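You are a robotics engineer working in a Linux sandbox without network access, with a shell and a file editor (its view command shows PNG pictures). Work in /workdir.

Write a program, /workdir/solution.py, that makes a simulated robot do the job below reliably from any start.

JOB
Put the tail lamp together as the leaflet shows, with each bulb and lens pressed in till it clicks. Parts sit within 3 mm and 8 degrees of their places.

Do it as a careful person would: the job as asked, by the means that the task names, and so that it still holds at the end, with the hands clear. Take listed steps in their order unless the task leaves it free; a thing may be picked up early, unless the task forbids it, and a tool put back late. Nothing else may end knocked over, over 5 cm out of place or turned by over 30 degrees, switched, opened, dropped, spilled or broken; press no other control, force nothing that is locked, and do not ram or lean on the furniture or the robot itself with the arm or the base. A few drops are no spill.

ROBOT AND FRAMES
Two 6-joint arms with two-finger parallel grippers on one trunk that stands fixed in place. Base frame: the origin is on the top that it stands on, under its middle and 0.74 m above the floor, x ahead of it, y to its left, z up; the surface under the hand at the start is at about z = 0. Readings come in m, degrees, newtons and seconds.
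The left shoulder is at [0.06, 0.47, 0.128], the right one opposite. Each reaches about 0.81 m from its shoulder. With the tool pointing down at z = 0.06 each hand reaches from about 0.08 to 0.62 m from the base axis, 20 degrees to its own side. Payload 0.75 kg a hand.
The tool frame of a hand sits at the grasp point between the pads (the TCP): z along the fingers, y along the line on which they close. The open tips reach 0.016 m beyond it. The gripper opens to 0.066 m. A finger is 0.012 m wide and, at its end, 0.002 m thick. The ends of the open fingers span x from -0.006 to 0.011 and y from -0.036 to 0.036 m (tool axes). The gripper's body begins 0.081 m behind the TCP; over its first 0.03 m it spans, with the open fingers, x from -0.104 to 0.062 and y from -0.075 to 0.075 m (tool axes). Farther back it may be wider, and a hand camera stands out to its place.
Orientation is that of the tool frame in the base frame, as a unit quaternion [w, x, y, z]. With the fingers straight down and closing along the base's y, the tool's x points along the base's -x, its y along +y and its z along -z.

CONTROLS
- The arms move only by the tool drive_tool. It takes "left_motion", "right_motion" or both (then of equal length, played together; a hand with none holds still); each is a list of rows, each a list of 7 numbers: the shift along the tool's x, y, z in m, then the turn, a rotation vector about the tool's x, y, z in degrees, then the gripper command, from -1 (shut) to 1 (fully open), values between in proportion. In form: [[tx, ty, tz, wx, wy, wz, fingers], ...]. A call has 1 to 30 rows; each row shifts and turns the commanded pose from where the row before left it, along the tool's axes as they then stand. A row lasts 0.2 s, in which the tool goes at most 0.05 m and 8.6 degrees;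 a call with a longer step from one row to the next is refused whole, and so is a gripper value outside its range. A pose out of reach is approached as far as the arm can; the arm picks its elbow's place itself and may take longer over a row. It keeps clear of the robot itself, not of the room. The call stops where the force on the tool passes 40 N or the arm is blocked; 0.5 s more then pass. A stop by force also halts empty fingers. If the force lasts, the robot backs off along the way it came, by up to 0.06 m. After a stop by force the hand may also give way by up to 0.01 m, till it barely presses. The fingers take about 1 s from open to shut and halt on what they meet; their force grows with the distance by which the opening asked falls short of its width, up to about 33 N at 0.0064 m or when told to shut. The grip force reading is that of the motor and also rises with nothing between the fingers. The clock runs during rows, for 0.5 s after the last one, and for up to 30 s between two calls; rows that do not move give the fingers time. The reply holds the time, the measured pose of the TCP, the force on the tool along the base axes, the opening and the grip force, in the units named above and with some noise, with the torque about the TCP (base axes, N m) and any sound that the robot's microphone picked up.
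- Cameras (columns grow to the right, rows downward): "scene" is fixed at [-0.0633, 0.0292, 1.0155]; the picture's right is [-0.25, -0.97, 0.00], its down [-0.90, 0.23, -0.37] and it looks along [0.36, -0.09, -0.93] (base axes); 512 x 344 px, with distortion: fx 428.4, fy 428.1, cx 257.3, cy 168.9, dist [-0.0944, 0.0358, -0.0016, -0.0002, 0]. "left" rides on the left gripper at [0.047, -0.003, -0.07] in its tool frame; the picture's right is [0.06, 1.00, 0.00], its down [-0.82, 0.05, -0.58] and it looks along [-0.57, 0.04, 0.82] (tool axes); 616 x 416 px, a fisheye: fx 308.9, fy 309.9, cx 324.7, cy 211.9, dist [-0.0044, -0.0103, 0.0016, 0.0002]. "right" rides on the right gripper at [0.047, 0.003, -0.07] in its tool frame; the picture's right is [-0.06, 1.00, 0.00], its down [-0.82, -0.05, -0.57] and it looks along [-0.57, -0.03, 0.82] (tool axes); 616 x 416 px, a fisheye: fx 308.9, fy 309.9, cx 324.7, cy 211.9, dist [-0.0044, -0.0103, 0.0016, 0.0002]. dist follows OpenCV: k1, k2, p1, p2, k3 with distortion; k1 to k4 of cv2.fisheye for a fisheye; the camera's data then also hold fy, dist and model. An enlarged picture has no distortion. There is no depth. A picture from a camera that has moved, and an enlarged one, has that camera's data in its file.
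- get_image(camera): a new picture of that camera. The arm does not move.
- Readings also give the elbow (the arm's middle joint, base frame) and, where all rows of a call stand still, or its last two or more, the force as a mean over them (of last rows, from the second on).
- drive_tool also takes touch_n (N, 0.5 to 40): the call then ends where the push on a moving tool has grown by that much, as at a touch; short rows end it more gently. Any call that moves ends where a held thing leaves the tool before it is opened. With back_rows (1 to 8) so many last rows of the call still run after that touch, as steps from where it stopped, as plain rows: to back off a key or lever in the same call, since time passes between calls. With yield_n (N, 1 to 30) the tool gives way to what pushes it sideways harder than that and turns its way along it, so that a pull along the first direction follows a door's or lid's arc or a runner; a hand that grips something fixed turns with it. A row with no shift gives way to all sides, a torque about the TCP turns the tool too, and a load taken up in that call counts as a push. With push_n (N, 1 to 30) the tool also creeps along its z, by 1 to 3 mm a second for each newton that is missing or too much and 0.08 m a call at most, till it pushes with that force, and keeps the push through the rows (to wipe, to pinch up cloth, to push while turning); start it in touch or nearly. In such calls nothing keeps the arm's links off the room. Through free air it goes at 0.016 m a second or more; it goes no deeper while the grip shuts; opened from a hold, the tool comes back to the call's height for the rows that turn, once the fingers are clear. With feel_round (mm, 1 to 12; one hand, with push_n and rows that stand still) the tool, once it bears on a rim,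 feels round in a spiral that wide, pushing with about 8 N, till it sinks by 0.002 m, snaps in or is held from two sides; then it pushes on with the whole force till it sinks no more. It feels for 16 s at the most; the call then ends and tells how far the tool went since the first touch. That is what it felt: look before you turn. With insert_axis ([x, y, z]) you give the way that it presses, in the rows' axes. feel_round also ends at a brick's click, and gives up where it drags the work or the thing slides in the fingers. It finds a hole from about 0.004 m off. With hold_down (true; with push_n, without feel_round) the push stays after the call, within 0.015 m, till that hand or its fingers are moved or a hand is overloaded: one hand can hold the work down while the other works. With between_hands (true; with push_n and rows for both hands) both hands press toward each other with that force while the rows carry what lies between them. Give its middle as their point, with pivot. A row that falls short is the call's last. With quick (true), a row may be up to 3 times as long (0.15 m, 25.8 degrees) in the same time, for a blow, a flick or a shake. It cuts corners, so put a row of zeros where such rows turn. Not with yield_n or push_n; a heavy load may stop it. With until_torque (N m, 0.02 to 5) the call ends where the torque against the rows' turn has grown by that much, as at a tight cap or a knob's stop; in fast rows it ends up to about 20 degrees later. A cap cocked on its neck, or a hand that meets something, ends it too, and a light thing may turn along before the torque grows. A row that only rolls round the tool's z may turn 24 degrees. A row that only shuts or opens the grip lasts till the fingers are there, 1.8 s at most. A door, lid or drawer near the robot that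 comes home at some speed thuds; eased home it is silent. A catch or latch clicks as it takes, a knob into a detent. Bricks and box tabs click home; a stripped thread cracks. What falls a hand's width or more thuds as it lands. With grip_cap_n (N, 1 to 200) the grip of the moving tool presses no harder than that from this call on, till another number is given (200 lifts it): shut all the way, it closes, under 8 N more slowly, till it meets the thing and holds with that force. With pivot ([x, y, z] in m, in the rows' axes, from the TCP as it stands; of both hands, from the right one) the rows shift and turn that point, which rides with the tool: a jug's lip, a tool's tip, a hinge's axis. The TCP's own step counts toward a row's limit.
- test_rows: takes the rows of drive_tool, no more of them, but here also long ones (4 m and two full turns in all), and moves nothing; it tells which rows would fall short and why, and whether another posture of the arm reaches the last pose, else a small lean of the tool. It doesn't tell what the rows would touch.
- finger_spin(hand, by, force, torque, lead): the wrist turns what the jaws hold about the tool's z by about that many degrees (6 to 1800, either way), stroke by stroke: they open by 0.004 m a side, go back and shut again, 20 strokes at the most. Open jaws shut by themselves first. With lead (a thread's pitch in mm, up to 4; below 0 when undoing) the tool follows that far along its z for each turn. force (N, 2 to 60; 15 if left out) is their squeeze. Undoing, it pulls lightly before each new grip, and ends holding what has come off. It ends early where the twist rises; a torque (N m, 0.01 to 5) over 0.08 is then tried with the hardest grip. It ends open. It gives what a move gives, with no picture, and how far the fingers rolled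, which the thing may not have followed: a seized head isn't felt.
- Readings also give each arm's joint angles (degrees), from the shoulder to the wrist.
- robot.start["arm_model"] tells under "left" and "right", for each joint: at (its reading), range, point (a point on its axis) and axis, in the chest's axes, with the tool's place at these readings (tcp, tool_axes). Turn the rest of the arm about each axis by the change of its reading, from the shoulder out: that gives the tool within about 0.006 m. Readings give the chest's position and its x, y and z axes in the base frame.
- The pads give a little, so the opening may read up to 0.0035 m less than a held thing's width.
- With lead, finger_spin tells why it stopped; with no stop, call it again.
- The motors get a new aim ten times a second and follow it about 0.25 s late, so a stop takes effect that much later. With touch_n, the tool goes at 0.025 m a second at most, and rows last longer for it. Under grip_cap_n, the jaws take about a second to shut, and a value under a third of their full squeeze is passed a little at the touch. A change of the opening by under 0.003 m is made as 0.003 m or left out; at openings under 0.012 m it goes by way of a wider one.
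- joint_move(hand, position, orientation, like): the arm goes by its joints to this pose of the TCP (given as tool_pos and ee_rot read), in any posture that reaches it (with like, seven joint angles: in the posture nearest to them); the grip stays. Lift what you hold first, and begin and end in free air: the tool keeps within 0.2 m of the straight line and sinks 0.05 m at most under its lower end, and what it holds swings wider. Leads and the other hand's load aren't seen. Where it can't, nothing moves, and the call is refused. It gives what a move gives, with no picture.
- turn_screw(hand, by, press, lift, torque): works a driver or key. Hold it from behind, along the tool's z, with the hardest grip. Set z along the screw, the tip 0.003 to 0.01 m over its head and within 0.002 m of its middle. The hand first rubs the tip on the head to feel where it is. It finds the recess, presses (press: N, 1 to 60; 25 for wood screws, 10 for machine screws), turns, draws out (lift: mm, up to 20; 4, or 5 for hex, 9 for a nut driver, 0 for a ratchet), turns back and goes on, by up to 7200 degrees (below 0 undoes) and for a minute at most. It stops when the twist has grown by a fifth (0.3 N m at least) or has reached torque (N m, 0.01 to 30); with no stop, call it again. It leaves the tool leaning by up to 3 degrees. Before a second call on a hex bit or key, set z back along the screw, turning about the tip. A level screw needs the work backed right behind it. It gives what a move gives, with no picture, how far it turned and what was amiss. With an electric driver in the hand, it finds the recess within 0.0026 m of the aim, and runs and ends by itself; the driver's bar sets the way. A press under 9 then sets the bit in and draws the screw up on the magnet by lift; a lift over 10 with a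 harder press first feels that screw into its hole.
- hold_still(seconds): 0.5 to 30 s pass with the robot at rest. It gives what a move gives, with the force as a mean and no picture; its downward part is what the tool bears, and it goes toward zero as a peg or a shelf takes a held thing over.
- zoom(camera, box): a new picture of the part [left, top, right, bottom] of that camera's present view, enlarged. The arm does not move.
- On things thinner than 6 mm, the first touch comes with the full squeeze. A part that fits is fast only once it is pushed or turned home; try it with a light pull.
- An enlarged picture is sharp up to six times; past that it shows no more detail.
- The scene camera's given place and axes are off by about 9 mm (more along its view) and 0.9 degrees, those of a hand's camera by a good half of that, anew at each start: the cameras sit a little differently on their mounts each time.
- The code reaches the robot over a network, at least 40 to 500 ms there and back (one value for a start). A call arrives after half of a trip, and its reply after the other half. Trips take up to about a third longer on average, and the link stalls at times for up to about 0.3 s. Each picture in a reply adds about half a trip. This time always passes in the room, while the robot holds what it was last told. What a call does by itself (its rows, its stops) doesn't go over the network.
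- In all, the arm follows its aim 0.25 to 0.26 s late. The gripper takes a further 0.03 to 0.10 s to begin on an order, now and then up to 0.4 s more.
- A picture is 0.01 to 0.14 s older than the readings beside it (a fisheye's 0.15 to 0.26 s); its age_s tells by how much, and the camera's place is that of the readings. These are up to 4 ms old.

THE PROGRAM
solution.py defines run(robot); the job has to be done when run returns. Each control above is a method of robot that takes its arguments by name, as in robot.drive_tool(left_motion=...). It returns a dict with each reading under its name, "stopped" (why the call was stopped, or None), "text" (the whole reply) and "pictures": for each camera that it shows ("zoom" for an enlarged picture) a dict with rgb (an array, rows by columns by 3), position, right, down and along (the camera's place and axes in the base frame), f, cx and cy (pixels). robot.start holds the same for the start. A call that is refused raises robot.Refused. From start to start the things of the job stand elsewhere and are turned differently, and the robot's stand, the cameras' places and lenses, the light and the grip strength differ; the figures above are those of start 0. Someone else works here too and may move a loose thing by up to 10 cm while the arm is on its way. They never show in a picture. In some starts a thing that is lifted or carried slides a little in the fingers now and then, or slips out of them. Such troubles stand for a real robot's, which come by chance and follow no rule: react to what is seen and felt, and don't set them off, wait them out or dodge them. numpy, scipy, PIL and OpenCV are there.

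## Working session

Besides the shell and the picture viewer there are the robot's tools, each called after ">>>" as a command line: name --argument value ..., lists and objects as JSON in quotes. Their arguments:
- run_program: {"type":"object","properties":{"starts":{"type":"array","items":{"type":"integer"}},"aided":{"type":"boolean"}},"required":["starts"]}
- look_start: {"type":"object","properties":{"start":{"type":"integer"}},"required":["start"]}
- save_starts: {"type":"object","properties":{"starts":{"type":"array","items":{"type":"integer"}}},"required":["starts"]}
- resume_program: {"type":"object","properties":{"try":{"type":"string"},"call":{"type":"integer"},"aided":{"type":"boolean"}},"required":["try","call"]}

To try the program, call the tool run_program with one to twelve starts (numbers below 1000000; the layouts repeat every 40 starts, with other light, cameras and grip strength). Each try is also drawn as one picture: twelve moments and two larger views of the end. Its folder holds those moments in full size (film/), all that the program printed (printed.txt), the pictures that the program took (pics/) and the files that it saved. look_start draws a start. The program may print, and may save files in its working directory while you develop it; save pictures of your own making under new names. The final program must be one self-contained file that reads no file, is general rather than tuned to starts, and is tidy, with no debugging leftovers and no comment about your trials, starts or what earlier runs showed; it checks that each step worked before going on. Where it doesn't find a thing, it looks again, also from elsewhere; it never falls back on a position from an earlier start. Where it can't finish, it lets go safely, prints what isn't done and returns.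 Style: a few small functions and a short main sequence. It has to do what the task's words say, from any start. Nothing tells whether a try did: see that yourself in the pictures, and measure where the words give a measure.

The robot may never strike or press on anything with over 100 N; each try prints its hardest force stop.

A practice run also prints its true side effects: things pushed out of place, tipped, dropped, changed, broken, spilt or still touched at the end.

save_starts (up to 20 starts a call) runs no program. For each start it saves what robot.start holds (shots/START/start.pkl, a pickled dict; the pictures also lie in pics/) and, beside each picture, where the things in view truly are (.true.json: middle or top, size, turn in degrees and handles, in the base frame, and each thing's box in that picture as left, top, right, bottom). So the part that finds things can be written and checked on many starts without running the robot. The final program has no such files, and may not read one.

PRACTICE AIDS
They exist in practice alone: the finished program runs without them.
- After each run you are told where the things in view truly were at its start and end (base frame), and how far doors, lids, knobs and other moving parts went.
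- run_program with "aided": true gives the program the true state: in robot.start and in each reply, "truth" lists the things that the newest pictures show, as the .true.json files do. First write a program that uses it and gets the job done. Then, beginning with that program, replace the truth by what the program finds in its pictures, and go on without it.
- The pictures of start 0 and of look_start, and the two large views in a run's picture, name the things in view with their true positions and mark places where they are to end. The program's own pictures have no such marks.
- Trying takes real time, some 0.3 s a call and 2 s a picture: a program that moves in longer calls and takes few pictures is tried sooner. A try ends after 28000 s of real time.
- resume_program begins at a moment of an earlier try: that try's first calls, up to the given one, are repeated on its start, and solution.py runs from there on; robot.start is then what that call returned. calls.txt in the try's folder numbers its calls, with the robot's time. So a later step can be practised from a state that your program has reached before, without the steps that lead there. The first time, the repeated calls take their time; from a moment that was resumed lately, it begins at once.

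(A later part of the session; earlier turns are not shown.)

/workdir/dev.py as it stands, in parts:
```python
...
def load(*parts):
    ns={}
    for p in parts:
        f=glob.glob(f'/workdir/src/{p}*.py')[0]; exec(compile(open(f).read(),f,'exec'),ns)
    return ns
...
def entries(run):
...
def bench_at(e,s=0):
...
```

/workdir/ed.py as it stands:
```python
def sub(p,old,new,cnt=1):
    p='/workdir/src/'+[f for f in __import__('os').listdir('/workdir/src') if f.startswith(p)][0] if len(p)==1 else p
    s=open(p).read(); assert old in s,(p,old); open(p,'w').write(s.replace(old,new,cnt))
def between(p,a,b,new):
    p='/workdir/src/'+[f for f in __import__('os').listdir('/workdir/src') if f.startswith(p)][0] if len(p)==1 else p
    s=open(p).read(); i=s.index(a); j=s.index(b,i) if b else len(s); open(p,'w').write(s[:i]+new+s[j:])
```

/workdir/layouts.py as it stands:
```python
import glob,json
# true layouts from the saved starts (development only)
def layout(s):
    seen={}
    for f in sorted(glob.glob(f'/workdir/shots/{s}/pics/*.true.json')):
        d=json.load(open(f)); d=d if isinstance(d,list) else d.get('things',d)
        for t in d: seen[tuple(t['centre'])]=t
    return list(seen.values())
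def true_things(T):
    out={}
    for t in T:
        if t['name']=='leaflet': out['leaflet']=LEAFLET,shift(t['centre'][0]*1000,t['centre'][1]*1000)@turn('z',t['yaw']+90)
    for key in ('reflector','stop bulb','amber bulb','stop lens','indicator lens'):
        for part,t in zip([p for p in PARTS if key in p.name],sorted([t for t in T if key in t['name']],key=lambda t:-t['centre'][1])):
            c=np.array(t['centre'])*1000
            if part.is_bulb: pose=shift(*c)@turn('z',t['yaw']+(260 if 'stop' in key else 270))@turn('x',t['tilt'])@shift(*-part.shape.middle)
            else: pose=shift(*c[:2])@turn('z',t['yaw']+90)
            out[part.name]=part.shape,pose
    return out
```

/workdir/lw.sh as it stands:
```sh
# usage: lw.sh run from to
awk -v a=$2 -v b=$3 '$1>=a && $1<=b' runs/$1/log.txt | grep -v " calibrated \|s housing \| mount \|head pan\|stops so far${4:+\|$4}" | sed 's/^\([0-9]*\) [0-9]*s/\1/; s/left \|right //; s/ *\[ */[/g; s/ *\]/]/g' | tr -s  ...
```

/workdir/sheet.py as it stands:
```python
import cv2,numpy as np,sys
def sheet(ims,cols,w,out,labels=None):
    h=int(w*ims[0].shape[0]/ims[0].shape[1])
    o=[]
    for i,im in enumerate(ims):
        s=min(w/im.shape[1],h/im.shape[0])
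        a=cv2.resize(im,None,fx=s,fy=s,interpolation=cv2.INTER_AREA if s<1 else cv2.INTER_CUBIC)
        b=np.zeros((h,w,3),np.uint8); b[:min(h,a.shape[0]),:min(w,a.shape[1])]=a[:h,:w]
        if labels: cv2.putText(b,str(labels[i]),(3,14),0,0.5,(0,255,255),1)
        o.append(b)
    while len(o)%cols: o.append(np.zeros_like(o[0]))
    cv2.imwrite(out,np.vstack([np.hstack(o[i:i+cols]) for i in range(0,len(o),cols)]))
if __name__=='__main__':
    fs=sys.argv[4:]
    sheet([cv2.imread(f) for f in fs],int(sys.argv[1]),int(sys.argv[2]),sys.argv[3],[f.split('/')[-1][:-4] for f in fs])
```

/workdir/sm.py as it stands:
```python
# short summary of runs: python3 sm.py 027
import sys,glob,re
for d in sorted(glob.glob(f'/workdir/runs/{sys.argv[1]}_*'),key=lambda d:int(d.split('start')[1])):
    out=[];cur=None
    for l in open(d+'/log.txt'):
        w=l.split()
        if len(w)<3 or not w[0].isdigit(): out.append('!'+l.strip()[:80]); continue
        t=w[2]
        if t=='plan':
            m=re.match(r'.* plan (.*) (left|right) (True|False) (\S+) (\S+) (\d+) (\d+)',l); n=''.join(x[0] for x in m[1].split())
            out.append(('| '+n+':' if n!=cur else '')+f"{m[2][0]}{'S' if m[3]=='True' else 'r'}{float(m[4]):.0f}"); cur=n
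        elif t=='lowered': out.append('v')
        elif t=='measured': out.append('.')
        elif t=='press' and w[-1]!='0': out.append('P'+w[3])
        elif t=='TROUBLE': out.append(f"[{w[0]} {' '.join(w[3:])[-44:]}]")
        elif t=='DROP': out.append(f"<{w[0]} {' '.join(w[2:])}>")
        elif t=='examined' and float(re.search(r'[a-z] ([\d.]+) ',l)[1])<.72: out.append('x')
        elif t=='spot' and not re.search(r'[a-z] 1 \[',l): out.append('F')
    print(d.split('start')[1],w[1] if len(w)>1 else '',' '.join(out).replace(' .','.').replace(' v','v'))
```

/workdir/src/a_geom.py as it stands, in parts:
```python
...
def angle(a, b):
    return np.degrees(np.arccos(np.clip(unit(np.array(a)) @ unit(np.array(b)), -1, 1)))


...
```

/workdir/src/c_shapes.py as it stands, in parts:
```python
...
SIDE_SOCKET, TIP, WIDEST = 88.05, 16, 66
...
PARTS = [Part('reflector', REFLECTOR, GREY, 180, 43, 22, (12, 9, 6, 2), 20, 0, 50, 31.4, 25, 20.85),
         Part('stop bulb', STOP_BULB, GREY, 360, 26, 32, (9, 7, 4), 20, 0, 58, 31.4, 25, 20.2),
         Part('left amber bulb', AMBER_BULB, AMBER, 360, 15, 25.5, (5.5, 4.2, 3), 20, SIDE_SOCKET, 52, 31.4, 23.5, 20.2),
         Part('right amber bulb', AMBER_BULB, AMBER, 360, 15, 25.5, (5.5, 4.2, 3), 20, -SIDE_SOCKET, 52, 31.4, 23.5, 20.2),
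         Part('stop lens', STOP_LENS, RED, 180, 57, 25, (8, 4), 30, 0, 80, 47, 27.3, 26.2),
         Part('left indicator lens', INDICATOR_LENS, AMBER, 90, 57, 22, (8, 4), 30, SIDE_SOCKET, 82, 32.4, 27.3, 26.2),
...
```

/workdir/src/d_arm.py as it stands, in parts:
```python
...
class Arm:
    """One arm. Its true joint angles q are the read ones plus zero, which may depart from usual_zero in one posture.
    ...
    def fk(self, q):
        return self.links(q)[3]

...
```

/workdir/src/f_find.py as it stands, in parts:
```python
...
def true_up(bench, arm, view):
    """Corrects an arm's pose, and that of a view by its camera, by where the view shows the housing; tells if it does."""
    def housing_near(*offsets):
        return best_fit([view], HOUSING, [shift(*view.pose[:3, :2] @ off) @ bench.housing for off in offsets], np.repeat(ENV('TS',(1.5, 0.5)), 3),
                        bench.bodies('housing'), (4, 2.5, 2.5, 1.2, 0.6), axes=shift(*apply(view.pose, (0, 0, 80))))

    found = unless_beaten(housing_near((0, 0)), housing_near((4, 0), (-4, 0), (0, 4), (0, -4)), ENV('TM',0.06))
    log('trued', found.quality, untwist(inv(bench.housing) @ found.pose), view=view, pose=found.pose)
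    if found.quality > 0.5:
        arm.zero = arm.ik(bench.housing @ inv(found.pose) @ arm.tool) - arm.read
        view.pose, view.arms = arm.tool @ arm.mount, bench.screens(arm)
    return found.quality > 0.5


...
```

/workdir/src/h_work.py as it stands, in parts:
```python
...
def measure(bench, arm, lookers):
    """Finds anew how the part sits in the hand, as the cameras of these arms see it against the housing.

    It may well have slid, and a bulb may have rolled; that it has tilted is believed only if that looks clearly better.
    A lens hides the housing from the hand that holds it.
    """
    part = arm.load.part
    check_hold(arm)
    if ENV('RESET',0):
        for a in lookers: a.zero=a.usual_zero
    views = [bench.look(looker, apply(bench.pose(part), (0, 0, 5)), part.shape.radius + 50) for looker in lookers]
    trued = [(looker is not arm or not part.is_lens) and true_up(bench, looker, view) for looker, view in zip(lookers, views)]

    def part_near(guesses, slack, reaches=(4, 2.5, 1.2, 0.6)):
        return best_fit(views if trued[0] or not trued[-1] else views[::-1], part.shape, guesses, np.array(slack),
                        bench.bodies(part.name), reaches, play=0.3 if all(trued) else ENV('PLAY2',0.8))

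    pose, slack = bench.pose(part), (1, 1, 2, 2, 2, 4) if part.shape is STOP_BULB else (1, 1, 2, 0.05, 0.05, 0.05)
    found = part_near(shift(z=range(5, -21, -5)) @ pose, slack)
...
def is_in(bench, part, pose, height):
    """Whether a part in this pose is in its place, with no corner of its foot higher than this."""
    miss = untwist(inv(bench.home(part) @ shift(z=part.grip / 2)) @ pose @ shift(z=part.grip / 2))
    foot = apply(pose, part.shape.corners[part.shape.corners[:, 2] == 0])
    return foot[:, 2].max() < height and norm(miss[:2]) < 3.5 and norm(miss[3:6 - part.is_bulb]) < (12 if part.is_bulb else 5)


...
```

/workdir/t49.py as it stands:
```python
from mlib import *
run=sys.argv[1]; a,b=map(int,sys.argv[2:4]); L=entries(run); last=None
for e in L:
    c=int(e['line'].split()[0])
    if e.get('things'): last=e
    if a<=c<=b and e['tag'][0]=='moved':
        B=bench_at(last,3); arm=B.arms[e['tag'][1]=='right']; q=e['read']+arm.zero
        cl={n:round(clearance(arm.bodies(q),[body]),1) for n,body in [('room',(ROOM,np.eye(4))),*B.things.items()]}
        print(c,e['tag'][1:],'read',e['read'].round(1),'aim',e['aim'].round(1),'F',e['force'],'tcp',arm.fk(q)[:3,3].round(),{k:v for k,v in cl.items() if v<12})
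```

```bash
cd /workdir && cat dev.py mlib.py t18.py t49.py | head -150; python3 - <<'E'
import pickle
s=pickle.load(open('shots/27/start.pkl','rb')) if __import__('os').path.exists('shots/27/start.pkl') else None
for j in s['arm_model']['left']['joints']: print(j)
E
```

```text
import glob,json,pickle,os,sys,time
import numpy as np,cv2
from sheet import sheet
def load(*parts):
    ns={}
    for p in parts:
        f=glob.glob(f'/workdir/src/{p}*.py')[0]; exec(compile(open(f).read(),f,'exec'),ns)
    return ns
globals().update(NS:=load(*os.environ.get('PARTS','a b').split()))
np.set_printoptions(precision=2,suppress=True,linewidth=170)
def pic(path):
    p=json.load(open(path[:-4]+'.json')); p['rgb']=cv2.imread(path)[...,2::-1].copy(); return p
def draw(view,shape,pose,others=(),img=None,scale=1,col=(0,255,0),gamma=.75):
    if img is None: img=cv2.resize((255*(view.rgb[...,::-1]/255)**gamma).astype(np.uint8),None,fx=scale,fy=scale,interpolation=cv2.INTER_CUBIC)
    i,s,c=outline(view,shape,pose,others)
    for p,k in zip(view.project(apply(pose,shape.points[i])),c): cv2.circle(img,tuple((((p+.5)*scale-.5)*8).round().astype(int)),8,col if k.any() else (255,0,255),-1,cv2.LINE_AA,3)
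    return img
from collections import namedtuple as _nt
_M=_nt('M','index goal normal weight')
def match1(w,S,T,o,reach):
    m=match(w,S,T,o,reach); k=np.arange(len(m.index)),(np.sqrt(m.weight)*np.exp(-2*(m.offset/reach)**2)).argmax(1) if len(m.index) else np.zeros(0,int)
    return _M(m.index,m.pixels+m.normal*(m.offset[k]/(m.normal**2).sum(1))[:,None],m.normal,m.weight[k])
def with_arms(e):
    arms=[]
    for (q,gap),side in zip(e['arms'],(1,-1)):
        a=Arm.__new__(Arm); a.side=side; a.gap=gap; arms+=a.bodies(q)
    V=views_of(e)
    for v in V: v.arms=arms
    return V
def things_of(e,*but):
    SH={'housing':HOUSING,'rack':RACK,'leaflet':LEAFLET,**{p.name:p.shape for p in PARTS}}
    return [(SH[n],T) for n,T in e['things'].items() if n not in but]
def bundle(fn,P,free,groups,rounds,spacing=3,prior=3.):
    """groups: dicts(views=[..], args=[..] per view, pose, prior, slack, others); one pose for each group"""
    for reach in rounds:
        cacheS={}
        def S(arg):
            if arg not in cacheS:
                M=Shape(fn(P,*arg),spacing); V=lambda p:np.vstack([c for _,c in fn(p,*arg)]).astype(float)
                smp=lambda c:c[M.ends[:,0]]*(1-M.shares)+c[M.ends[:,1]]*M.shares
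                cacheS[arg]=M,[(smp(V({**P,k:P[k]+.01}))-M.points)/.01 for k in free]
            return cacheS[arg]
        A=np.eye(len(free))/prior**2;b=np.zeros(len(free));qs=[];rs=[];back=[]
        for g in groups:
            args=g.get('args',[()]*len(g['views'])); sl=np.array(g['slack'],float); g.setdefault('v',np.zeros(6)); v=g['v']
            ax=g.get('axes',g['prior']); mv=lambda v:ax@twist(v*sl)@inv(ax)@g['prior']
            oth=g.get('others',[()]*len(args))
            ms=[match1(w,S(a)[0],mv(v),o,reach) for w,a,o in zip(g['views'],args,oth)]
            res=lambda T,k=None:np.concatenate([((w.project(apply(T,S(a)[0].points[m.index]+(0 if k is None else S(a)[1][k][m.index]*.01)))-m.goal)*m.normal).sum(1) for w,a,m in zip(g['views'],args,ms)])
            wt=np.concatenate([m.weight*min(1,60/(1+len(m.index))) for m in ms])
            for _ in range(3):
                r=res(mv(v)); J=np.array([res(mv(v+e))-r for e in np.eye(6)*1e-5]).T*1e5; k=wt/(1+(r/(.4*reach))**2)**2/(.4*reach)**2
                H=J.T@(J*k[:,None])+np.eye(6); v-=np.linalg.solve(H,J.T@(k*r)+v)
            r=res(mv(v)); g['pose']=mv(v); g['q']=np.mean((abs(r)<.4*reach)&(wt>0)); qs.append(g['q']); rs.append(np.median(abs(r[wt>0])))
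            if not free: continue
            K=np.array([res(mv(v),i)-r for i in range(len(free))]).T/.01; Hk=J.T@(K*k[:,None])
            A+=K.T@(K*k[:,None])-Hk.T@np.linalg.solve(H,Hk); b+=K.T@(k*r)-Hk.T@np.linalg.solve(H,J.T@(k*r)+v); back.append((v,np.linalg.solve(H,Hk)))
        dx=-np.linalg.solve(A,b) if free else []
        for v,B in back: v-=B@dx
        for k,x in zip(free,dx): P[k]=round(float(P[k]+x),3)
    print(reach,'q',round(np.mean(qs),3),'res',round(np.median(rs),3),' '.join(f'{k}={P[k]:.2f}({s:.2f})' for k,s in zip(free,np.sqrt(np.diag(np.linalg.inv(A))))),flush=True)
    return P
def entries(run):
    run=run if run.startswith('/') else '/workdir/runs/'+run
    calls=[int(l.split()[0]) for l in open(run+'/calls.txt') if l.split()[-1]=='zoom']
    files=dict(zip(calls,sorted(glob.glob(run+'/pics/*_zoom.png'),key=lambda p:int(os.path.basename(p).split('_')[0]))))
    f=open(run+'/log.pkl','rb'); L=[]
    try:
        while 1: L.append(pickle.load(f))
    except EOFError: pass
    if isinstance(L[0],list): L=L[0]
    for e in L: e['files']=[files.get(c) for c,_ in e['views']]
    return L
def views_of(e): return [View(pic(f),p.copy()) for f,(_,p) in zip(e['files'],e['views'])]
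def closeup(v,S,pose,size=400,margin=8,others=()):
    p=apply(pose,S.middle); c=v.project(p); r=v.scale(p)*(S.radius+margin); k=size/2/r
    M=np.array([[k,0,size/2-c[0]*k],[0,k,size/2-c[1]*k]])
    im=cv2.warpAffine((255*(v.rgb[...,::-1]/255)**.8).astype(np.uint8),M,(size,size),flags=cv2.INTER_CUBIC)
    i,s,ch=outline(v,S,pose,others)
    for q,kk in zip(v.project(apply(pose,S.points[i])),ch): cv2.circle(im,tuple(((M@np.r_[q,1])*8).round().astype(int)),8,(0,255,0) if kk.any() else (255,0,255),-1,cv2.LINE_AA,3)
    return im
def bench_at(e,s=0):
    class R: pass
    r=R(); r.start=pickle.load(open(f'/workdir/shots/{s}/start.pkl','rb')); b=Bench(r); NS['log']=lambda *a,**k:None
    SH={'housing':HOUSING,'rack':RACK,'leaflet':LEAFLET,**{p.name:p.shape for p in PARTS}}
    b.things={n:(SH[n],T) for n,T in e['things'].items()}
    for k,(a,(q,gap)) in enumerate(zip(b.arms,e['arms'])):
        if 'zeros' in e: a.zero=e['zeros'][k]; a.mount=e['mounts'][k]
        a.read=q-a.zero; a.gap=gap; a.adrift=False
    return b
import os; os.environ['PARTS']='a b c d e f g h'; os.environ['OMP_NUM_THREADS']=os.environ['OPENBLAS_NUM_THREADS']='1'
from dev import *
cv2.setNumThreads(1)
NS['log']=lambda *a,**k:None
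def cases(run):
    L=entries('/workdir/runs/'+run); T={e['views'][0][0]:e for e in L if e['tag'][0]=='trued'}; plan=None
    for e in L:
        if e['tag'][0]=='plan': plan=e
        if e['tag'][0]=='measured':
            e['raw']=[T[c] for c,_ in e['views']]; e['plan']=plan; e['run']=run; e['part']=[p for p in PARTS if p.name==e['tag'][1]][0]; yield e
def error(e,pose):
    part=e['part']; H=e['things']['housing']; c=apply(inv(H)@pose,part.shape.middle)
    th=np.r_[np.round((H[:2,3]-(15,30))/50)*50+(15,30),0]
    T=[t for t in e['true'] if part.name.replace('left ','').replace('right ','') in t['name']]
    if not T: return None
    t=min(T,key=lambda t:norm(np.array(t['centre'])*1000-th-c))
    if norm(np.array(t['centre'])*1000-th-c)>15: return None
    yaw=(heading((inv(H)@pose)[:,1])-t['yaw']+90)%180-90
    return np.r_[c-(np.array(t['centre'])*1000-th),yaw,angle(pose[:3,2],(0,0,1))-t['tilt']]
def raw_views(e):
    b=bench_at(e,3); h=b.arms[e['plan']['tag'][2]=='right']; V=[]
    for r,a in zip(e['raw'],(h,b.other(h))):
        S=pickle.load(open(f"runs/{e['run']}/start.pkl",'rb')) if os.path.exists(f"runs/{e['run']}/start.pkl") else b.link.start
        M=inv(frame(Rotation.from_quat([*np.roll(S[a.name+'_ee_rot'],-1)]).as_matrix(),np.array(S[a.name+'_tool_pos'])*1000))@given_pose(S['pictures'][a.name])
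        a.read=a.ik(given_pose(pic(r['files'][0]))@inv(M))
    for r,a in zip(e['raw'],(h,b.other(h))):
        v=views_of(r)[0]; v.pose=a.tool@a.mount; o=b.other(a); v.arms=[(Shape(fingers(a.gap),99),a.tool),*o.bodies(o.q)]; V.append(v)
    return b,V
import os; os.environ['PARTS']='a b c d e f g'
from dev import *
exec(open('layouts.py').read())
NS['log']=lambda *a,**k:None
class R: pass
if not os.path.exists('fix.pkl'):
    F={}
    for s in range(40):
        p=pickle.load(open(f'shots/{s}/start.pkl','rb'))['pictures']['scene']; v=View(p,given_pose(p))
        H=levelled(find_fixture(v,HOUSING,shift(260,0),150,range(-9,10,3),LOOSE,2.5).pose)
        g=search(v,RACK,turned(shift(200,250),(-3,0,3)),130,2.5)[0]; F[s]=H,g.pose; print(s,H[:2,3],round(heading(H[:,0]),1),g.pose[:2,3],round(float(g.quality),2))
    pickle.dump(F,open('fix.pkl','wb'))
F=pickle.load(open('fix.pkl','rb'))
for s in map(int,sys.argv[1:]):
    r=R(); r.start=pickle.load(open(f'shots/{s}/start.pkl','rb')); b=Bench(r)
    b.things=true_things(layout(s)); b.things['housing']=HOUSING,F[s][0]; b.things['rack']=RACK,F[s][1]
    t0=time.time(); out=[]
    for part in PARTS:
        if part.name not in b.things: continue
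        o=[]
        for k in range(3):
            try: c=plan(b,part,30+25*k)
            except Trouble as e: o.append(str(e)[9:20]); break
            lean=lambda T:round(angle(T[:3,2],(0,0,-1)))
            o.append(f"""{c.arm.name[0]}{"" if c.grip.gap in (27,38,57) or c.is_seat else "["+str(c.grip.gap)+"]"}{lean(b.pose(part)@c.hold)}>{lean(c.goal@c.hold)}:{c.cost:.0f}""")
            b.put(part,c.goal)
            if c.is_seat: break
            b.put(part,shift(z=(part.width/2 if part.is_bulb else part.shape.middle[2])-b.middle(part)[2])@c.goal)
        b.put(part,b.seats(part,part.seat)[0]); out.append(' '.join(o))
    print(s,' | '.join(out),round(time.time()-t0),flush=True)
from mlib import *
run=sys.argv[1]; a,b=map(int,sys.argv[2:4]); L=entries(run); last=NoneTraceback (most recent call last):
  File "<stdin>", line 3, in <module>
KeyError: 'joints'
```

```bash
cd /workdir && python3 - <<'E'
import pickle
s=pickle.load(open('shots/27/start.pkl','rb'))
print(str(s['arm_model']['left'])[:1500])
E
cat > t61.py <<'E'
from mlib import *
out=[]
for run in sorted(glob.glob('runs/033_*')):
    L=entries(run[5:]); a=Arm.__new__(Arm)
    for e in L:
        if e['tag'][0]=='moved':
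            a.side=1 if e['tag'][1]=='left' else -1
            m=((a.fk(e['read'])-a.fk(e['goal']))@(0,0,TIP,1))[:3]
            out.append((run[9:],e['line'].split()[0],e['tag'][2],m))
M=np.array([m for r,c,p,m in out if p==0]); print(len(M),np.percentile(norm(M,axis=1),(50,90,99,99.5,100)),np.percentile(M[:,2],(1,10,50,90,99)))
print([(r,c,m.round()) for r,c,p,m in out if p==0 and norm(m)>7])
print(sorted(round(m[2],1) for r,c,p,m in out if p==2))
E
python3 t61.py; ls shots/27/pics shots/27
```

```text
{'at': [51.41, 15.16, 0.0, 64.52, 0.03, 101.61, 51.06], 'range': [[-175.0, 175.0], [-104.0, 70.0], [0.0, 0.0], [2.0, 178.0], [-175.0, 175.0], [-105.0, 126.0], [-175.0, 175.0]], 'point': [[0.06, 0.47, -0.048], [0.06, 0.47, 0.0], [0.06, 0.47, 0.0], [0.1448, 0.3638, 0.274], [0.2675, 0.21, 0.3099], [0.3289, 0.1331, 0.3278], [0.3274, 0.1349, 0.2231]], 'axis': [[0.0, 0.0, -1.0], [0.7816, 0.6238, 0.0], [0.0, 0.0, 0.0], [0.7816, 0.6238, 0.0], [-0.6137, 0.7689, -0.1793], [0.7816, 0.6237, -0.0005], [0.0143, -0.0171, 0.9998]], 'slides': [False, False, False, False, False, False, False], 'tcp': [0.3261, 0.1365, 0.1281], 'tool_axes': [[-0.9999, 0.0052, 0.0136], [0.0055, 0.9998, 0.0171], [-0.0135, 0.0171, -0.9998]]}
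3518 [ 1.85  3.84  6.86  8.26 37.22] [-3.77 -1.62  0.15  2.52  5.41]
[('start14', '394', array([-5.,  3.,  4.])), ('start14', '821', array([ 12., -27.,  -4.])), ('start17', '75', array([-4.,  4.,  8.])), ('start24', '327', array([ 6.,  5., -9.])), ('start24', '338', array([-6.,  1.,  4.])), ('start26', '397', array([ 35., -12.,   2.])), ('start26', '404', array([ 4.,  4., 11.])), ('start26', '408', array([-0., -0., 12.])), ('start26', '409', array([ 2.,  1., 10.])), ('start26', '418', array([1., 1., 8.])), ('start26', '423', array([1., 2., 9.])), ('start26', '424', array([2., 2., 9.])), ('start26', '425', array([3., 2., 9.])), ('start26', '427', array([2., 2., 7.])), ('start26', '430', array([1., 1., 8.])), ('start26', '431', array([2., 1., 8.])), ('start26', '432', array([4., 2., 8.])), ('start26', '434', array([3., 1., 7.])), ('start26', '442', array([2., 2., 9.])), ('start26', '447', array([3., 2., 9.])), ('start26', '448', array([3., 2., 9.])), ('start26', '453', array([-1.,  2.,  7.])), ('start26', '454', array([-1.,  2.,  7.])), ('start26', '459', array([-0.,  2.,  7.])), ('start26', '460', array([-0.,  2.,  7.])), ('start26', '465', array([0., 1., 7.])), ('start26', '466', array([0., 1., 7.])), ('start31', '584', array([-2.,  0.,  7.])), ('start31', '728', array([-3., -5., -5.])), ('start7', '129', array([-7., -2.,  2.])), ('start7', '336', array([-3., -4.,  6.])), ('start7', '427', array([ -1.,   2., -11.])), ('start7', '539', array([ 1., -1., -8.])), ('start7', '577', array([-9., -3.,  4.]))]
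[np.float64(-3.2), np.float64(-2.6), np.float64(-2.6), np.float64(-2.5), np.float64(-2.1), np.float64(-1.9), np.float64(-1.9), np.float64(-1.8), np.float64(-1.8), np.float64(-1.7), np.float64(-1.5), np.float64(-1.4), np.float64(-1.4), np.float64(-1.3), np.float64(-1.3), np.float64(-1.3), np.float64(-1.3), np.float64(-1.2), np.float64(-1.1), np.float64(-1.1), np.float64(-1.0), np.float64(-1.0), np.float64(-1.0), np.float64(-1.0), np.float64(-1.0), np.float64(-0.9), np.float64(-0.8), np.float64(-0.8), np.float64(-0.8), np.float64(-0.8), np.float64(-0.8), np.float64(-0.7), np.float64(-0.7), np.float64(-0.7), np.float64(-0.6), np.float64(-0.6), np.float64(-0.6), np.float64(-0.6), np.float64(-0.4), np.float64(-0.4), np.float64(-0.4), np.float64(-0.4), np.float64(-0.3), np.float64(-0.2), np.float64(-0.2), np.float64(-0.1), np.float64(-0.1), np.float64(-0.0), np.float64(0.0), np.float64(0.1), np.float64(0.1), np.float64(0.2), np.float64(0.2), np.float64(0.2), np.float64(0.3), np.float64(0.3), np.float64(0.5), np.float64(0.8), np.float64(0.9), np.float64(0.9), np.float64(1.0), np.float64(1.0), np.float64(1.1), np.float64(1.1), np.float64(1.2), np.float64(1.2), np.float64(1.5), np.float64(1.6), np.float64(1.7), np.float64(1.9), np.float64(1.9), np.float64(1.9), np.float64(2.7), np.float64(2.8), np.float64(2.8), np.float64(3.2), np.float64(3.4), np.float64(3.5), np.float64(3.6), np.float64(3.7), np.float64(3.8), np.float64(4.0), np.float64(4.5), np.float64(4.8), np.float64(5.2), np.float64(5.3), np.float64(5.4), np.float64(5.9), np.float64(5.9), np.float64(6.1), np.float64(6.1), np.float64(6.1), np.float64(6.2), np.float64(6.2), np.float64(6.4), np.float64(6.7), np.float64(6.8), np.float64(7.2), np.float64(7.8), np.float64(8.2), np.float64(8.3), np.float64(9.1), np.float64(10.0),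 np.float64(10.4), np.float64(10.9), np.float64(12.5), np.float64(13.7), np.float64(14.9), np.float64(16.0)]
shots/27:
pics
start.pkl

shots/27/pics:
000_left.json
000_left.png
000_left.true.json
000_right.json
000_right.png
000_right.true.json
000_scene.json
000_scene.png
000_scene.true.json
```

```bash
cd /workdir && cat exp_reach.py; ls runs | tr '\n' ' ' | cut -c1-1500; echo; grep -l "exp_reach\|reach" runs/0[12]*/printed.txt 2>/dev/null | head
```

```text
def run(robot):
    bench=Bench(robot); arm=bench.arms[0]; arm.anchor()
    for x,y,z in ((150,150,60),(120,150,60),(75,27,60),(60,200,60),(20,200,60),(-59,154,60),(-150,250,60),(-200,470,60)):
        seen=set()
        for yaw in (0,180):
            step=untwist(inv(arm.fk(arm.aim))@shift(x,y,z)@turn('z',yaw+1)@DOWN)
            r=robot.test_rows(left_motion=[[*(step[:3]/1000).tolist(),*step[3:].tolist(),1]])
            t=r['text'].replace('left hand would fall short','short').replace('the last pose','it')[:230]
            print(x,y,yaw,round(arm.ik(shift(x,y,z)@DOWN)[0]),t)
002_start1 004_start0 005_start0 006_start0 007_start0 007_start40 007_start80 008_start0 008_start11 008_start18 008_start5 009_start0 009_start1 009_start10 009_start11 009_start2 009_start3 009_start4 009_start5 009_start6 009_start7 009_start8 009_start9 010_start0 010_start3 011_start0 011_start3 012_start0 012_start1 012_start3 012_start7 013_start27 014_start29 014_start6 015_start42 015_start44 015_start45 015_start46 015_start48 015_start49 015_start50 015_start51 015_start52 015_start53 015_start54 015_start55 016_start29 016_start6 017_start29 017_start6 018_start29 018_start6 019_start1 019_start2 019_start29 019_start6 020_start0 020_start10 020_start11 020_start12 020_start13 020_start3 020_start4 020_start5 020_start6 020_start7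 020_start8 020_start9 021_start12 021_start6 022_start12 022_start6 023_start12 023_start6 024_start13 024_start14 024_start15 024_start16 024_start17 024_start19 024_start20 024_start21 024_start3 024_start5 024_start7 024_start8 025_start3 026_start3 027_start3 028_start13 028_start14 028_start15 028_start16 028_start17 028_start19 028_start20 028_start21 028_start22 028_start5 028_start7 028_start8 029_start17 030_start17 031_start17 032_start20 033_start14 033_start17 033_start23 033_start24 033_start25 033_start26 033_start27 033_start28 033_start30 033_start31 033_start7 033_start8 

runs/010_start0/printed.txt
runs/010_start3/printed.txt
runs/011_start0/printed.txt
runs/011_start3/printed.txt
runs/013_start27/printed.txt
runs/014_start29/printed.txt
runs/020_start3/printed.txt
runs/024_start3/printed.txt
runs/026_start3/printed.txt
```

View /workdir/shots/27/pics/000_scene.png

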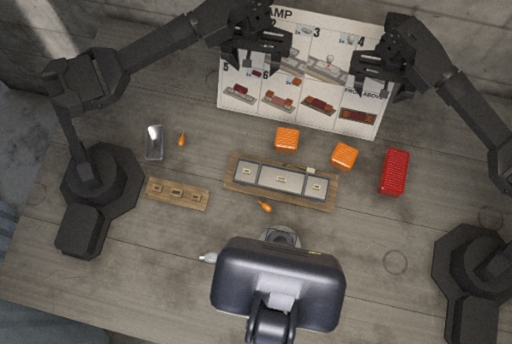

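```bash
cd /workdir && cat runs/013_start27/printed.txt | cut -c1-330; python3 -c "
import json
for t in json.load(open('shots/27/pics/000_scene.true.json')): print(str(t)[:260])"; python3 - <<'E'
exec(open('layouts.py').read()) if 0 else None
E
cat layouts.py
```

```text
150 150 0 74 every row is in reach
150 150 180 74 every row is in reach
120 150 0 79 short: row 1 (row 1: the arm would meet the robot's body; short by 0.023 m and 0.0 degrees; no clear posture reaches it from here; it does with the tool turned by [-11.0, 10.0, 0.0] degrees about the base axes)
120 150 180 79 short: row 1 (row 1: the arm would meet the robot's body; short by 0.022 m and 14.0 degrees; no clear posture reaches it from here; it does with the tool turned by [-11.0, 10.0, 0.0] degrees about the base axes)
75 27 0 88 short: row 1 (row 1: the arm would meet the robot's body; short by 0.11 m and 0.0 degrees; no clear posture reaches it from here; it does with the tool turned by [-1.0, 30.0, 0.0] degrees about the base axes)
75 27 180 88 short: row 1 (row 1: the arm would meet the robot's body; short by 0.11 m and 58.0 degrees; no clear posture reaches it from here; it does with the tool turned by [-1.0, 30.0, 0.0] degrees about the base axes)
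60 200 0 90 short: row 1 (row 1: the arm would meet the robot's body; short by 0.087 m and 0.0 degrees; no clear posture reaches it from here; it does with the tool turned by [-22.0, 21.0, 0.0] degrees about the base axes)
60 200 180 90 short: row 1 (row 1: the arm would meet the robot's body; short by 0.086 m and 45.0 degrees; no clear posture reaches it from here; it does with the tool turned by [-22.0, 21.0, 0.0] degrees about the base axes)
20 200 0 98 short: row 1 (row 1: the arm would meet the robot's body; short by 0.133 m and 0.0 degrees; no clear posture reaches it from here)
20 200 180 98 short: row 1 (row 1: the arm would meet the robot's body; short by 0.133 m and 64.0 degrees; no clear posture reaches it from here)
-59 154 0 111 short: row 1 (row 1: the arm would meet the robot's body; short by 0.222 m and 1.0 degrees; no clear posture reaches it from here)
-59 154 180 111 short: row 1 (row 1: the arm would meet the robot's body; short by 0.222 m and 91.0 degrees; no clear posture reaches it from here)
-150 250 0 134 short: row 1 (row 1: the arm would meet the robot's body; short by 0.309 m and 1.0 degrees; no clear posture reaches it from here)
-150 250 180 134 short: row 1 (row 1: the arm would meet the robot's body; short by 0.309 m and 104.0 degrees; no clear posture reaches it from here)
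-200 470 0 -180 short: row 1 (row 1: the arm would meet the robot's body; short by 0.382 m and 1.0 degrees; no clear posture reaches it from here)
-200 470 180 -180 short: row 1 (row 1: the arm would meet the robot's body; short by 0.381 m and 104.0 degrees; no clear posture reaches it from here)
time_s
things
import glob,json
# true layouts from the saved starts (development only)
def layout(s):
    seen={}
    for f in sorted(glob.glob(f'/workdir/shots/{s}/pics/*.true.json')):
        d=json.load(open(f)); d=d if isinstance(d,list) else d.get('things',d)
        for t in d: seen[tuple(t['centre'])]=t
    return list(seen.values())
def true_things(T):
    out={}
    for t in T:
        if t['name']=='leaflet': out['leaflet']=LEAFLET,shift(t['centre'][0]*1000,t['centre'][1]*1000)@turn('z',t['yaw']+90)
    for key in ('reflector','stop bulb','amber bulb','stop lens','indicator lens'):
        for part,t in zip([p for p in PARTS if key in p.name],sorted([t for t in T if key in t['name']],key=lambda t:-t['centre'][1])):
            c=np.array(t['centre'])*1000
            if part.is_bulb: pose=shift(*c)@turn('z',t['yaw']+(260 if 'stop' in key else 270))@turn('x',t['tilt'])@shift(*-part.shape.middle)
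            else: pose=shift(*c[:2])@turn('z',t['yaw']+90)
            out[part.name]=part.shape,pose
    return out
```

```bash
cd /workdir && python3 - <<'E'
from ed import *
sub('b',"""import os
ENV=lambda k,d:eval(os.environ.get(k,repr(d)))
TRUST=ENV('TRUST',60)
""","")
sub('b',"TRUST /","60 /")
sub('f',"ENV('TS',(1.5, 0.5))","(1.5, 0.5)")
sub('f',"ENV('TM',0.06)","0.06")
sub('h',"""    if ENV('RESET',0):
        for a in lookers: a.zero=a.usual_zero
""","")
sub('h',"ENV('PLAY2',0.8)","0.8")
E
grep -n ENV src/*; cat t55.py; sh lw.sh 033_start14 812 826; time N=9 python3 replay.py a '033_*' "e,b" | grep low1
```

```text
from mlib import *
for run in sorted(glob.glob(f'runs/{sys.argv[1]}_*')):
    L=entries(run[5:]); last=None; n=0
    for k,e in enumerate(L):
        t=e['tag'][0]
        if t=='plan': plan=e; n=0
        if t=='measured': last=e; e['part']=[p for p in PARTS if p.name==e['tag'][1]][0]
        if t=='lowered' and sys.argv[2] in last['tag'][1]:
            n+=1; nxt=next(x for x in L[k:] if x['tag'][0]=='measured'); nxt['part']=part=last['part']; out=[]
            for m in (last,nxt):
                x=error(m,m['pose']); H=m['things']['housing']; est=apply(inv(H)@m['pose'],part.shape.middle)
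                if x is None: out.append('?'); continue
                yaw=(heading((inv(H)@m['pose'])[:,1])-x[3])%180-90
                c=est-x[:3]-(0,part.y,part.shape.middle[2])
                out.append(f"c {c[0]:3.0f} {c[1]:3.0f} {c[2]:3.0f} yaw {yaw:3.0f} tilt {angle(m['pose'][:3,2],(0,0,1))-x[4]:2.0f}")
            print(run[14:].rjust(2),e['line'].split()[0],n,'lean',plan['tag'][7],out[0],'->',out[1],'dz %.1f'%e['tag'][2][2],'F',np.round(e['tag'][1]),'OK' if nxt['pose'][2,3]<part.release+3 else '')
816 trued 0.71[-0.5 -1.1 -0.1 -0.3 0.2 0.7]
816 trued 0.83[-0.2 -0.3 0.1 0.2 0.5 -0.1]
816 measured indicator lens 0.64[1. 0.8 0.5 0.3 2.3 -0.9][-0.3 -83.4 37.5 0.9 1.8 -1.3] TRUE[317. -75. 61.] 90.0 4[0.039, 0.082]
817 lowered[4.6, 22.0, 4.8][1.1 2.9 5.6]
819 trued 0.54[0.2 0. 1.1 0.1 0.2 0.3]
819 trued 0.79[0.1 0.3 -0. -0.1 -0.3 0.1]
819 measured indicator lens 0.65[-1.2 -1.1 -3.2 -1.1 1.7 0.2][-0.8 -86.1 28.8 -0.2 1.3 -0.1] TRUE[318. -77. 56.] 92.0 15[0.029, 0.082]
825 trued 0.69[-0.3 0.9 0.7 -0.1 0.3 0.]
825 in place indicator lens 0.53[1.9 -0.7 0.5 1.3 0. 0.2] TRUE[323. -69. 52.] 110.0 0[0.032, 0.071]
825 TROUBLE indicator lens the right indicator lens is not in its place
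Still running in the background as job /tmp/bash_jobs.1000/2ebbed766603 (pid 10017).
```

```bash
cd /workdir && for p in reflector "stop bulb" "stop lens" indicator; do echo $p; python3 t55.py 033 "$p" | awk '{ $3="";print}' | grep -v "dz -\|dz 0\|dz 1\.[0-9] .*OK" | cut -c1-150; done
```

```text
reflector
7 248  lean 0 c 0 0 35 yaw 0 tilt 0 -> c 0 -1 27 yaw -0 tilt 2 dz 2.4 F [-4. 9. -1.] OK
stop bulb
17 215  lean 40 c 0 -1 36 yaw 0 tilt 0 -> c 2 -1 31 yaw 0 tilt 1 dz 6.2 F [-3. 6. 8.]
25 167  lean 45 c 0 -1 36 yaw -3 tilt 1 -> c 0 0 28 yaw -3 tilt 1 dz 3.1 F [-0. 0. 5.] OK
25 177  lean 45 c 0 0 36 yaw -3 tilt 2 -> c 0 0 28 yaw -3 tilt 1 dz 2.7 F [ 1. -0. 4.] OK
25 186  lean 45 c 1 0 35 yaw -4 tilt 2 -> c 0 0 28 yaw -3 tilt 1 dz 2.9 F [-2. 2. 4.] OK
stop lens
25 377  lean 5 c 2 2 53 yaw -0 tilt 0 -> c -1 4 44 yaw 0 tilt 0 dz 14.8 F [ 2. 6. 14.]
25 393  lean 5 c 2 -1 54 yaw 1 tilt 1 -> c 0 2 44 yaw 1 tilt 1 dz 13.8 F [ 3. 7. 14.]
25 420  lean 5 c 2 1 52 yaw -0 tilt 5 -> c 2 1 31 yaw -0 tilt 4 dz 2.6 F [-3. -4. 1.] OK
7 822  lean 0 c 1 1 51 yaw 0 tilt 1 -> c 0 1 29 yaw 0 tilt 1 dz 2.5 F [ 3. 5. 10.] OK
indicator
14 762  lean 10 c 0 -7 38 yaw 0 tilt 1 -> c 2 -6 32 yaw 0 tilt 1 dz 3.8 F [-2. -4. 2.]
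14 790  lean 10 c -1 -16 38 yaw 0 tilt 1 -> ? dz 4.4 F [-2. 7. 5.]
14 817  lean 10 ? -> ? dz 5.6 F [ 5. 22. 5.] OK
17 557  lean 20 c -2 -3 34 yaw -0 tilt 0 -> c 0 -0 28 yaw -0 tilt 1 dz 2.2 F [-0. -2. -0.] OK
25 506  lean 25 c 2 2 40 yaw 0 tilt 1 -> c 4 2 32 yaw -0 tilt 1 dz 4.2 F [4. 8. 2.]
```

```bash
cd /workdir && tail -12 /tmp/bash_jobs.1000/2ebbed766603/stdout | grep low1; cat > t62.py <<'E'
from mlib import *
R=pickle.load(open(f'/tmp/replay_{sys.argv[1]}.pkl','rb'))
for ep in R:
    L=entries(ep[0]['run']); low={}
    for k,e in enumerate(L):
        if e['tag'][0]=='lowered': low[int(next(x for x in L[k:] if x['tag'][0]=='measured')['line'].split()[0])]=e
    for m in ep:
        if m['call'] in low:
            e=low[m['call']]; part=[p for p in PARTS if p.name==m['part']][0]; b=bench_at(e,3); dz=e['tag'][2][2]
            b.things[part.name]=part.shape,m['pose']; ok=is_in(b,part,m['pose'],part.release+3)
            tz=m['pose'][2,3]-m['new'][2] if m['new'] is not None else np.nan
            tt=angle(m['pose'][:3,2],(0,0,1))-m['new'][4] if m['new'] is not None else np.nan
            good=tz<part.release+3
            if not(ok and good and dz<2.5): print(m['run'][9:],m['call'],part.name[-10:],'dz %.1f'%dz,'vision z %.1f tilt %.1f'%(m['pose'][2,3]-part.release,angle(m['pose'][:3,2],(0,0,1))),ok,'true z %.1f tilt %.0f'%(tz-part.release,tt),[np.round(l[1:3],2) for l in m['logs'] if l[0]=='knocked'])
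E
python3 t62.py a
```

```text
reflector  low1 old n 12 lat  0.6  0.7  0.8 | z  0.4  0.6  0.7 | yaw  0.1  0.3  0.4 | tilt  0.3  0.6  0.6 
reflector  low1 new n 12 lat  0.5  0.7  1.1 | z  0.3  0.6  2.5 | yaw  0.1  0.4  0.5 | tilt  0.3  0.6  1.7 | t 6.5
stop bulb  low1 old n 19 lat  0.5  0.8  0.9 | z  0.3  0.7  1.7 | yaw  2.2  4.0 26.6 | tilt  0.7  1.7  2.1 
stop bulb  low1 new n 19 lat  0.5  0.8  0.8 | z  0.3  0.7  1.0 | yaw  0.9  2.2 13.7 | tilt  0.4  1.8  2.2 | t 5.3
amber bulb low1 old n 47 lat  0.7  2.2  2.8 | z  0.6  1.4  5.8 | yaw  5.0 24.8 44.7 | tilt  1.7  7.0 14.3 
amber bulb low1 new n 47 lat  0.6  2.2  3.4 | z  0.5  1.0  4.0 | yaw  1.2  9.2 27.5 | tilt  0.7  7.3  8.6 | t 4.0
stop lens  low1 old n 15 lat  1.9  3.8  5.0 | z  1.2  3.4  3.6 | yaw  0.1  0.4  1.0 | tilt  0.4  0.8  1.1 
stop lens  low1 new n 15 lat  0.7  1.3  1.6 | z  0.5  1.2  1.3 | yaw  0.3  0.5  0.6 | tilt  0.4  0.9  1.3 | t 3.3
indicator  low1 old n 23 lat  0.8  3.9 11.6 | z  0.8  1.9  2.4 | yaw  0.4  0.7  1.7 | tilt  0.4  0.7  0.9 
indicator  low1 new n 23 lat  0.8  1.9  3.6 | z  0.7  1.5  1.9 | yaw  0.2  0.4  0.6 | tilt  0.4  0.9  1.8 | t 2.7
14 257 amber bulb dz 5.0 vision z 5.3 tilt 6.2 False true z 4.8 tilt 6 [array([0.79, 0.88])]
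14 323 amber bulb dz 5.1 vision z 4.6 tilt 3.3 False true z 4.7 tilt 5 [array([0.81, 0.84])]
14 332 amber bulb dz 5.1 vision z 5.3 tilt 9.1 False true z 4.9 tilt 2 [array([0.87, 0.91])]
14 340 amber bulb dz 4.9 vision z 5.3 tilt 9.5 False true z 4.9 tilt 1 [array([0.83, 0.88])]
14 412 amber bulb dz 5.6 vision z 6.0 tilt 4.4 False true z 5.7 tilt 1 [array([0.81, 0.84])]
14 432 amber bulb dz 5.0 vision z 5.1 tilt 5.5 False true z 4.7 tilt 1 [array([0.85, 0.84])]
14 764 cator lens dz 3.8 vision z 2.6 tilt 0.9 False true z 4.2 tilt 1 [array([0.86, 0.86])]
17 217 stop bulb dz 6.2 vision z 6.1 tilt 1.4 False true z 6.1 tilt 1 [array([0.88, 0.89])]
17 357 amber bulb dz 5.2 vision z 3.3 tilt 2.7 False true z 2.7 tilt 2 [array([0.82, 0.83])]
24 298 amber bulb dz 6.9 vision z 7.5 tilt 7.4 False true z 6.8 tilt 16 [array([0.79, 0.82])]
25 169 stop bulb dz 3.1 vision z 3.1 tilt 0.9 False true z 3.1 tilt 1 [array([0.84, 0.86])]
25 179 stop bulb dz 2.7 vision z 3.1 tilt 1.1 False true z 3.1 tilt 1 [array([0.86, 0.86])]
25 188 stop bulb dz 2.9 vision z 3.1 tilt 1.2 False true z 3.1 tilt 1 [array([0.87, 0.87])]
25 379 stop lens dz 14.8 vision z 15.7 tilt 1.3 False true z 16.9 tilt 0 [array([0.79, 0.85])]
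25 395 stop lens dz 13.8 vision z 16.7 tilt 1.2 False true z 16.9 tilt 1 [array([0.84, 0.82])]
25 508 cator lens dz 4.2 vision z 4.6 tilt 1.4 False true z 5.2 tilt 1 [array([0.91, 0.91])]
28 201 amber bulb dz 5.8 vision z 5.9 tilt 6.5 False true z 5.8 tilt 6 [array([0.85, 0.87])]
28 411 stop lens dz 0.9 vision z 3.4 tilt 1.0 False true z 3.9 tilt 1 [array([0.82, 0.83])]
7 824 stop lens dz 2.5 vision z 2.9 tilt 0.6 False true z 1.9 tilt 1 [array([0.8 , 0.84])]
```

```bash
cd /workdir && python3 sm.py 033 | grep "^31\|^7 \|^30"; grep -n "told" runs/033_start31/log.txt | grep -iv "snap" | cut -c1-220 | head -20
```

```text
7 2217s x x x x F F x F | r:lS2....v. | sb:rr32 rS17....v. P20 | lab:lr32 lS24..... [398 ft amber bulb sits too far askew in the hand] rS20......v..v.....v.....v.....v....v. [567 amber bulb the left amber bulb did not go in] lr36 lS27....v. P16 x x | rab:lr45 lS18....v. P16 | sl:rS0...v. P24 | lil:rr24 [846  the left indicator lens is not where it was] rr11 rS1.......v. P24 | ril:rS2...v. P20
30 1239s x x x | r:lS2...v. | sb:lr43 rS19...v. P20 | lab:lS22....v. P16 | rab:rr31 rS27...v. P20 | sl:rS0 [372 stop lens the stop lens is not where it was] rS0.....v. P24 | lil:rr18 rS1.....v. P24 | ril:rS15.......v. P24
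31 2171s x x x F x F | r:lS4.....v. x x x x F | sb:lr25 lr25 x F rS19.....v. P16 | lab:lr49 lS22......v. P16 | rab:lr31 lr32 lS25...v. P16 | sl:rS0....v. P28 F | lil:rS25....v. P20 | ril:rS0......v. P20
57:154 373s told drive_tool ['stops so far: 1, the hardest at 40 N', 'stopped in row 23 (left hand): the force on the tool passed its limit at 40 N (the readings are from after the stop); the commanded pose is now the me
58:155 374s told joint_move ['stops so far: 1, the hardest at 40 N']
59:156 376s told drive_tool ['stops so far: 2, the hardest at 40 N', 'stopped in row 5 (left hand): the force on the tool passed its limit at 40 N (the readings are from after the stop); the commanded pose is now the mea
60:157 377s told joint_move ['stops so far: 2, the hardest at 40 N']
61:158 378s told drive_tool ['stops so far: 3, the hardest at 40 N', 'stopped in row 3 (left hand): the force on the tool passed its limit at 40 N (the readings are from after the stop); the commanded pose is now the mea
62:159 380s told joint_move ['stops so far: 3, the hardest at 40 N']
63:160 383s told drive_tool ['stops so far: 3, the hardest at 40 N']
64:161 384s told joint_move ['stops so far: 3, the hardest at 40 N']
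65:162 387s told drive_tool ['stops so far: 4, the hardest at 40 N', 'stopped in row 9 (right hand): the force on the tool passed its limit at 40 N (the readings are from after the stop); the commanded pose is now the me
66:163 388s told joint_move ['stops so far: 4, the hardest at 40 N']
67:164 394s told drive_tool ['stops so far: 4, the hardest at 40 N']
69:166 401s told drive_tool ['stops so far: 4, the hardest at 40 N']
70:167 402s told joint_move ['stops so far: 4, the hardest at 40 N']
71:168 408s told drive_tool ['stops so far: 4, the hardest at 40 N']
73:170 415s told drive_tool ['stops so far: 4, the hardest at 40 N']
74:171 427s told joint_move ['stops so far: 4, the hardest at 40 N']
75:172 431s told drive_tool ['stops so far: 4, the hardest at 40 N']
77:175 439s told drive_tool ['stops so far: 4, the hardest at 40 N']
79:177 450s told drive_tool ['stops so far: 4, the hardest at 40 N']
80:184 462s told joint_move ['stops so far: 4, the hardest at 40 N']
```

```bash
cd /workdir && W=150 sh lw.sh 033_start31 20 185 "told"; cat t49.py; python3 t49.py 033_start31 148 164 | cut -c1-200
```

```text
41 fixture leaflet 0.497476[-11.1 -0.6 -0.7 0.1 0.1 0.3][482.7 -75.8]
44 fixture rack 0.77683294[-0.3 -4.5 -0.3 0. -0. 0.4][132.7 177.]
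52 scanned
55 spot indicator lens 1[(0.96, 2)]
56 examined indicator lens 0.96 0.1[311.5 -257.6 20.5][-0. 0. 1.] TRUE[310. -256. 20.] 9.0 0[0.0, 0.039]
58 spot indicator lens 1[(0.55, 2)]
59 examined indicator lens 0.96 0.1[25.1 -149.3 18.3][-0. -0. 1.] TRUE[22. -152. 20.] -176.0 0[0.0, 0.039]
61 spot stop lens 1[(0.87, 2)]
62 examined stop lens 0.92 0.1[325.5 -103.4 24.3][-0. 0. 1.] TRUE[322. -101. 23.] 90.0 0[0.0, 0.046]
66 spot amber bulb 1[(0.86, 2), (0.52, 126)]
69 examined amber bulb 0.96 0[335. 5.7 7.8][-0. 1. -0.] TRUE[330. 7. 8.] 50.0 90[0.0, 0.015]
71 spot stop bulb 1[(0.87, 1), (0.35, 99)]
74 examined stop bulb 0.84 0[320.4 84.4 12.][0. 1. 0.] TRUE[315. 84. 13.] 158.0 90[0.0, 0.026]
76 spot reflector 1[(0.85, 2), (0.58, 119)]
77 examined reflector 0.98 0[228.9 177.6 13.4][0. -0. 1.] TRUE[223. 177. 13.] 138.0 0[0.0, 0.026]
79 spot amber bulb 1[(0.87, 3), (0.69, 13)]
82 examined amber bulb 0.59 0[47.2 307.9 6.3][0. 1. -0.1] TRUE[41. 305. 8.] 89.0 90[0.0, 0.015]
92 spot amber bulb 1[(0.9, 3), (0.73, 14)]
95 examined amber bulb 0.58 0[47.3 308. 5.6][0. 1. 0.] TRUE[41. 305. 8.] 89.0 90[0.0, 0.015]
99 spot amber bulb 1[(0.46, 3), (0.31, 44)]
103 spot amber bulb 1[(0.34, 99)]
105 spot amber bulb 1[]
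109 spot amber bulb 1[(0.49, 70)]
114 spot amber bulb 1[]
118 spot amber bulb 1[]
122 spot amber bulb 1[]
126 spot amber bulb 1[(0.37, 118), (0.35, 38)]
130 spot amber bulb 1[(0.45, 96), (0.34, 51)]
132 spot amber bulb 1[]
136 spot amber bulb 1[]
140 spot amber bulb 1[(0.89, 122)]
142 spot amber bulb 1[(0.89, 3), (0.31, 128)]
145 examined amber bulb 0.59 0[47.5 307.7 5.2][0. 1. 0.1] TRUE[41. 305. 8.] 89.0 90[0.0, 0.015]
149 spot amber bulb 1[]
153 spot amber bulb 1[]
165 spot amber bulb 1[]
169 spot amber bulb 1[]
173 spot amber bulb 5[(0.84, 8), (0.79, 24), (0.77, 4), (0.65, 29), (0.63, 14)]
176 examined amber bulb 0.52 0[47.2 307.9 6.1][-0. 1. -0.1] TRUE[105. 315. 8.] 167.0 90[0.0, 0.016]
from mlib import *
run=sys.argv[1]; a,b=map(int,sys.argv[2:4]); L=entries(run); last=None
for e in L:
    c=int(e['line'].split()[0])
    if e.get('things'): last=e
    if a<=c<=b and e['tag'][0]=='moved':
        B=bench_at(last,3); arm=B.arms[e['tag'][1]=='right']; q=e['read']+arm.zero
        cl={n:round(clearance(arm.bodies(q),[body]),1) for n,body in [('room',(ROOM,np.eye(4))),*B.things.items()]}
        print(c,e['tag'][1:],'read',e['read'].round(1),'aim',e['aim'].round(1),'F',e['force'],'tcp',arm.fk(q)[:3,3].round(),{k:v for k,v in cl.items() if v<12})
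148 ('right', 0) read [ 67.7  -6.5 119.   15.4  76.5  57.4] aim [ 67.5  -7.1 118.2  15.6  76.4  57.1] F [-1.4, -0.4, -4.0] tcp [ 116. -197.  133.] {}
150 ('right', 0) read [  6.4 -15.3  90.2  -3.1  89.   -3.2] aim [  7.  -15.5  89.7  -3.1  88.6  -2.9] F [-3.3, -1.8, -3.8] tcp [ 378. -445.  322.] {}
152 ('left', 0) read [74.4 27.1 73.8 18.2 86.9 62.5] aim [74.1 26.3 72.8 18.3 87.1 62.5] F [-2.9, 8.1, -2.1] tcp [122.   5. 121.] {}
160 ('left', 0) read [  5.2 -14.7  88.9  -1.2  92.   -8.5] aim [  5.1 -15.6  88.8  -1.1  92.   -8.7] F [3.4, -0.5, 2.6] tcp [382. 442. 320.] {}
164 ('right', 0) read [  23.3    1.5  109.   -23.5   61.6 -108.5] aim [  23.3    0.7  108.7  -23.8   61.5 -108.3] F [2.6, -0.2, 0.8] tcp [ 434. -391.  136.] {}
```

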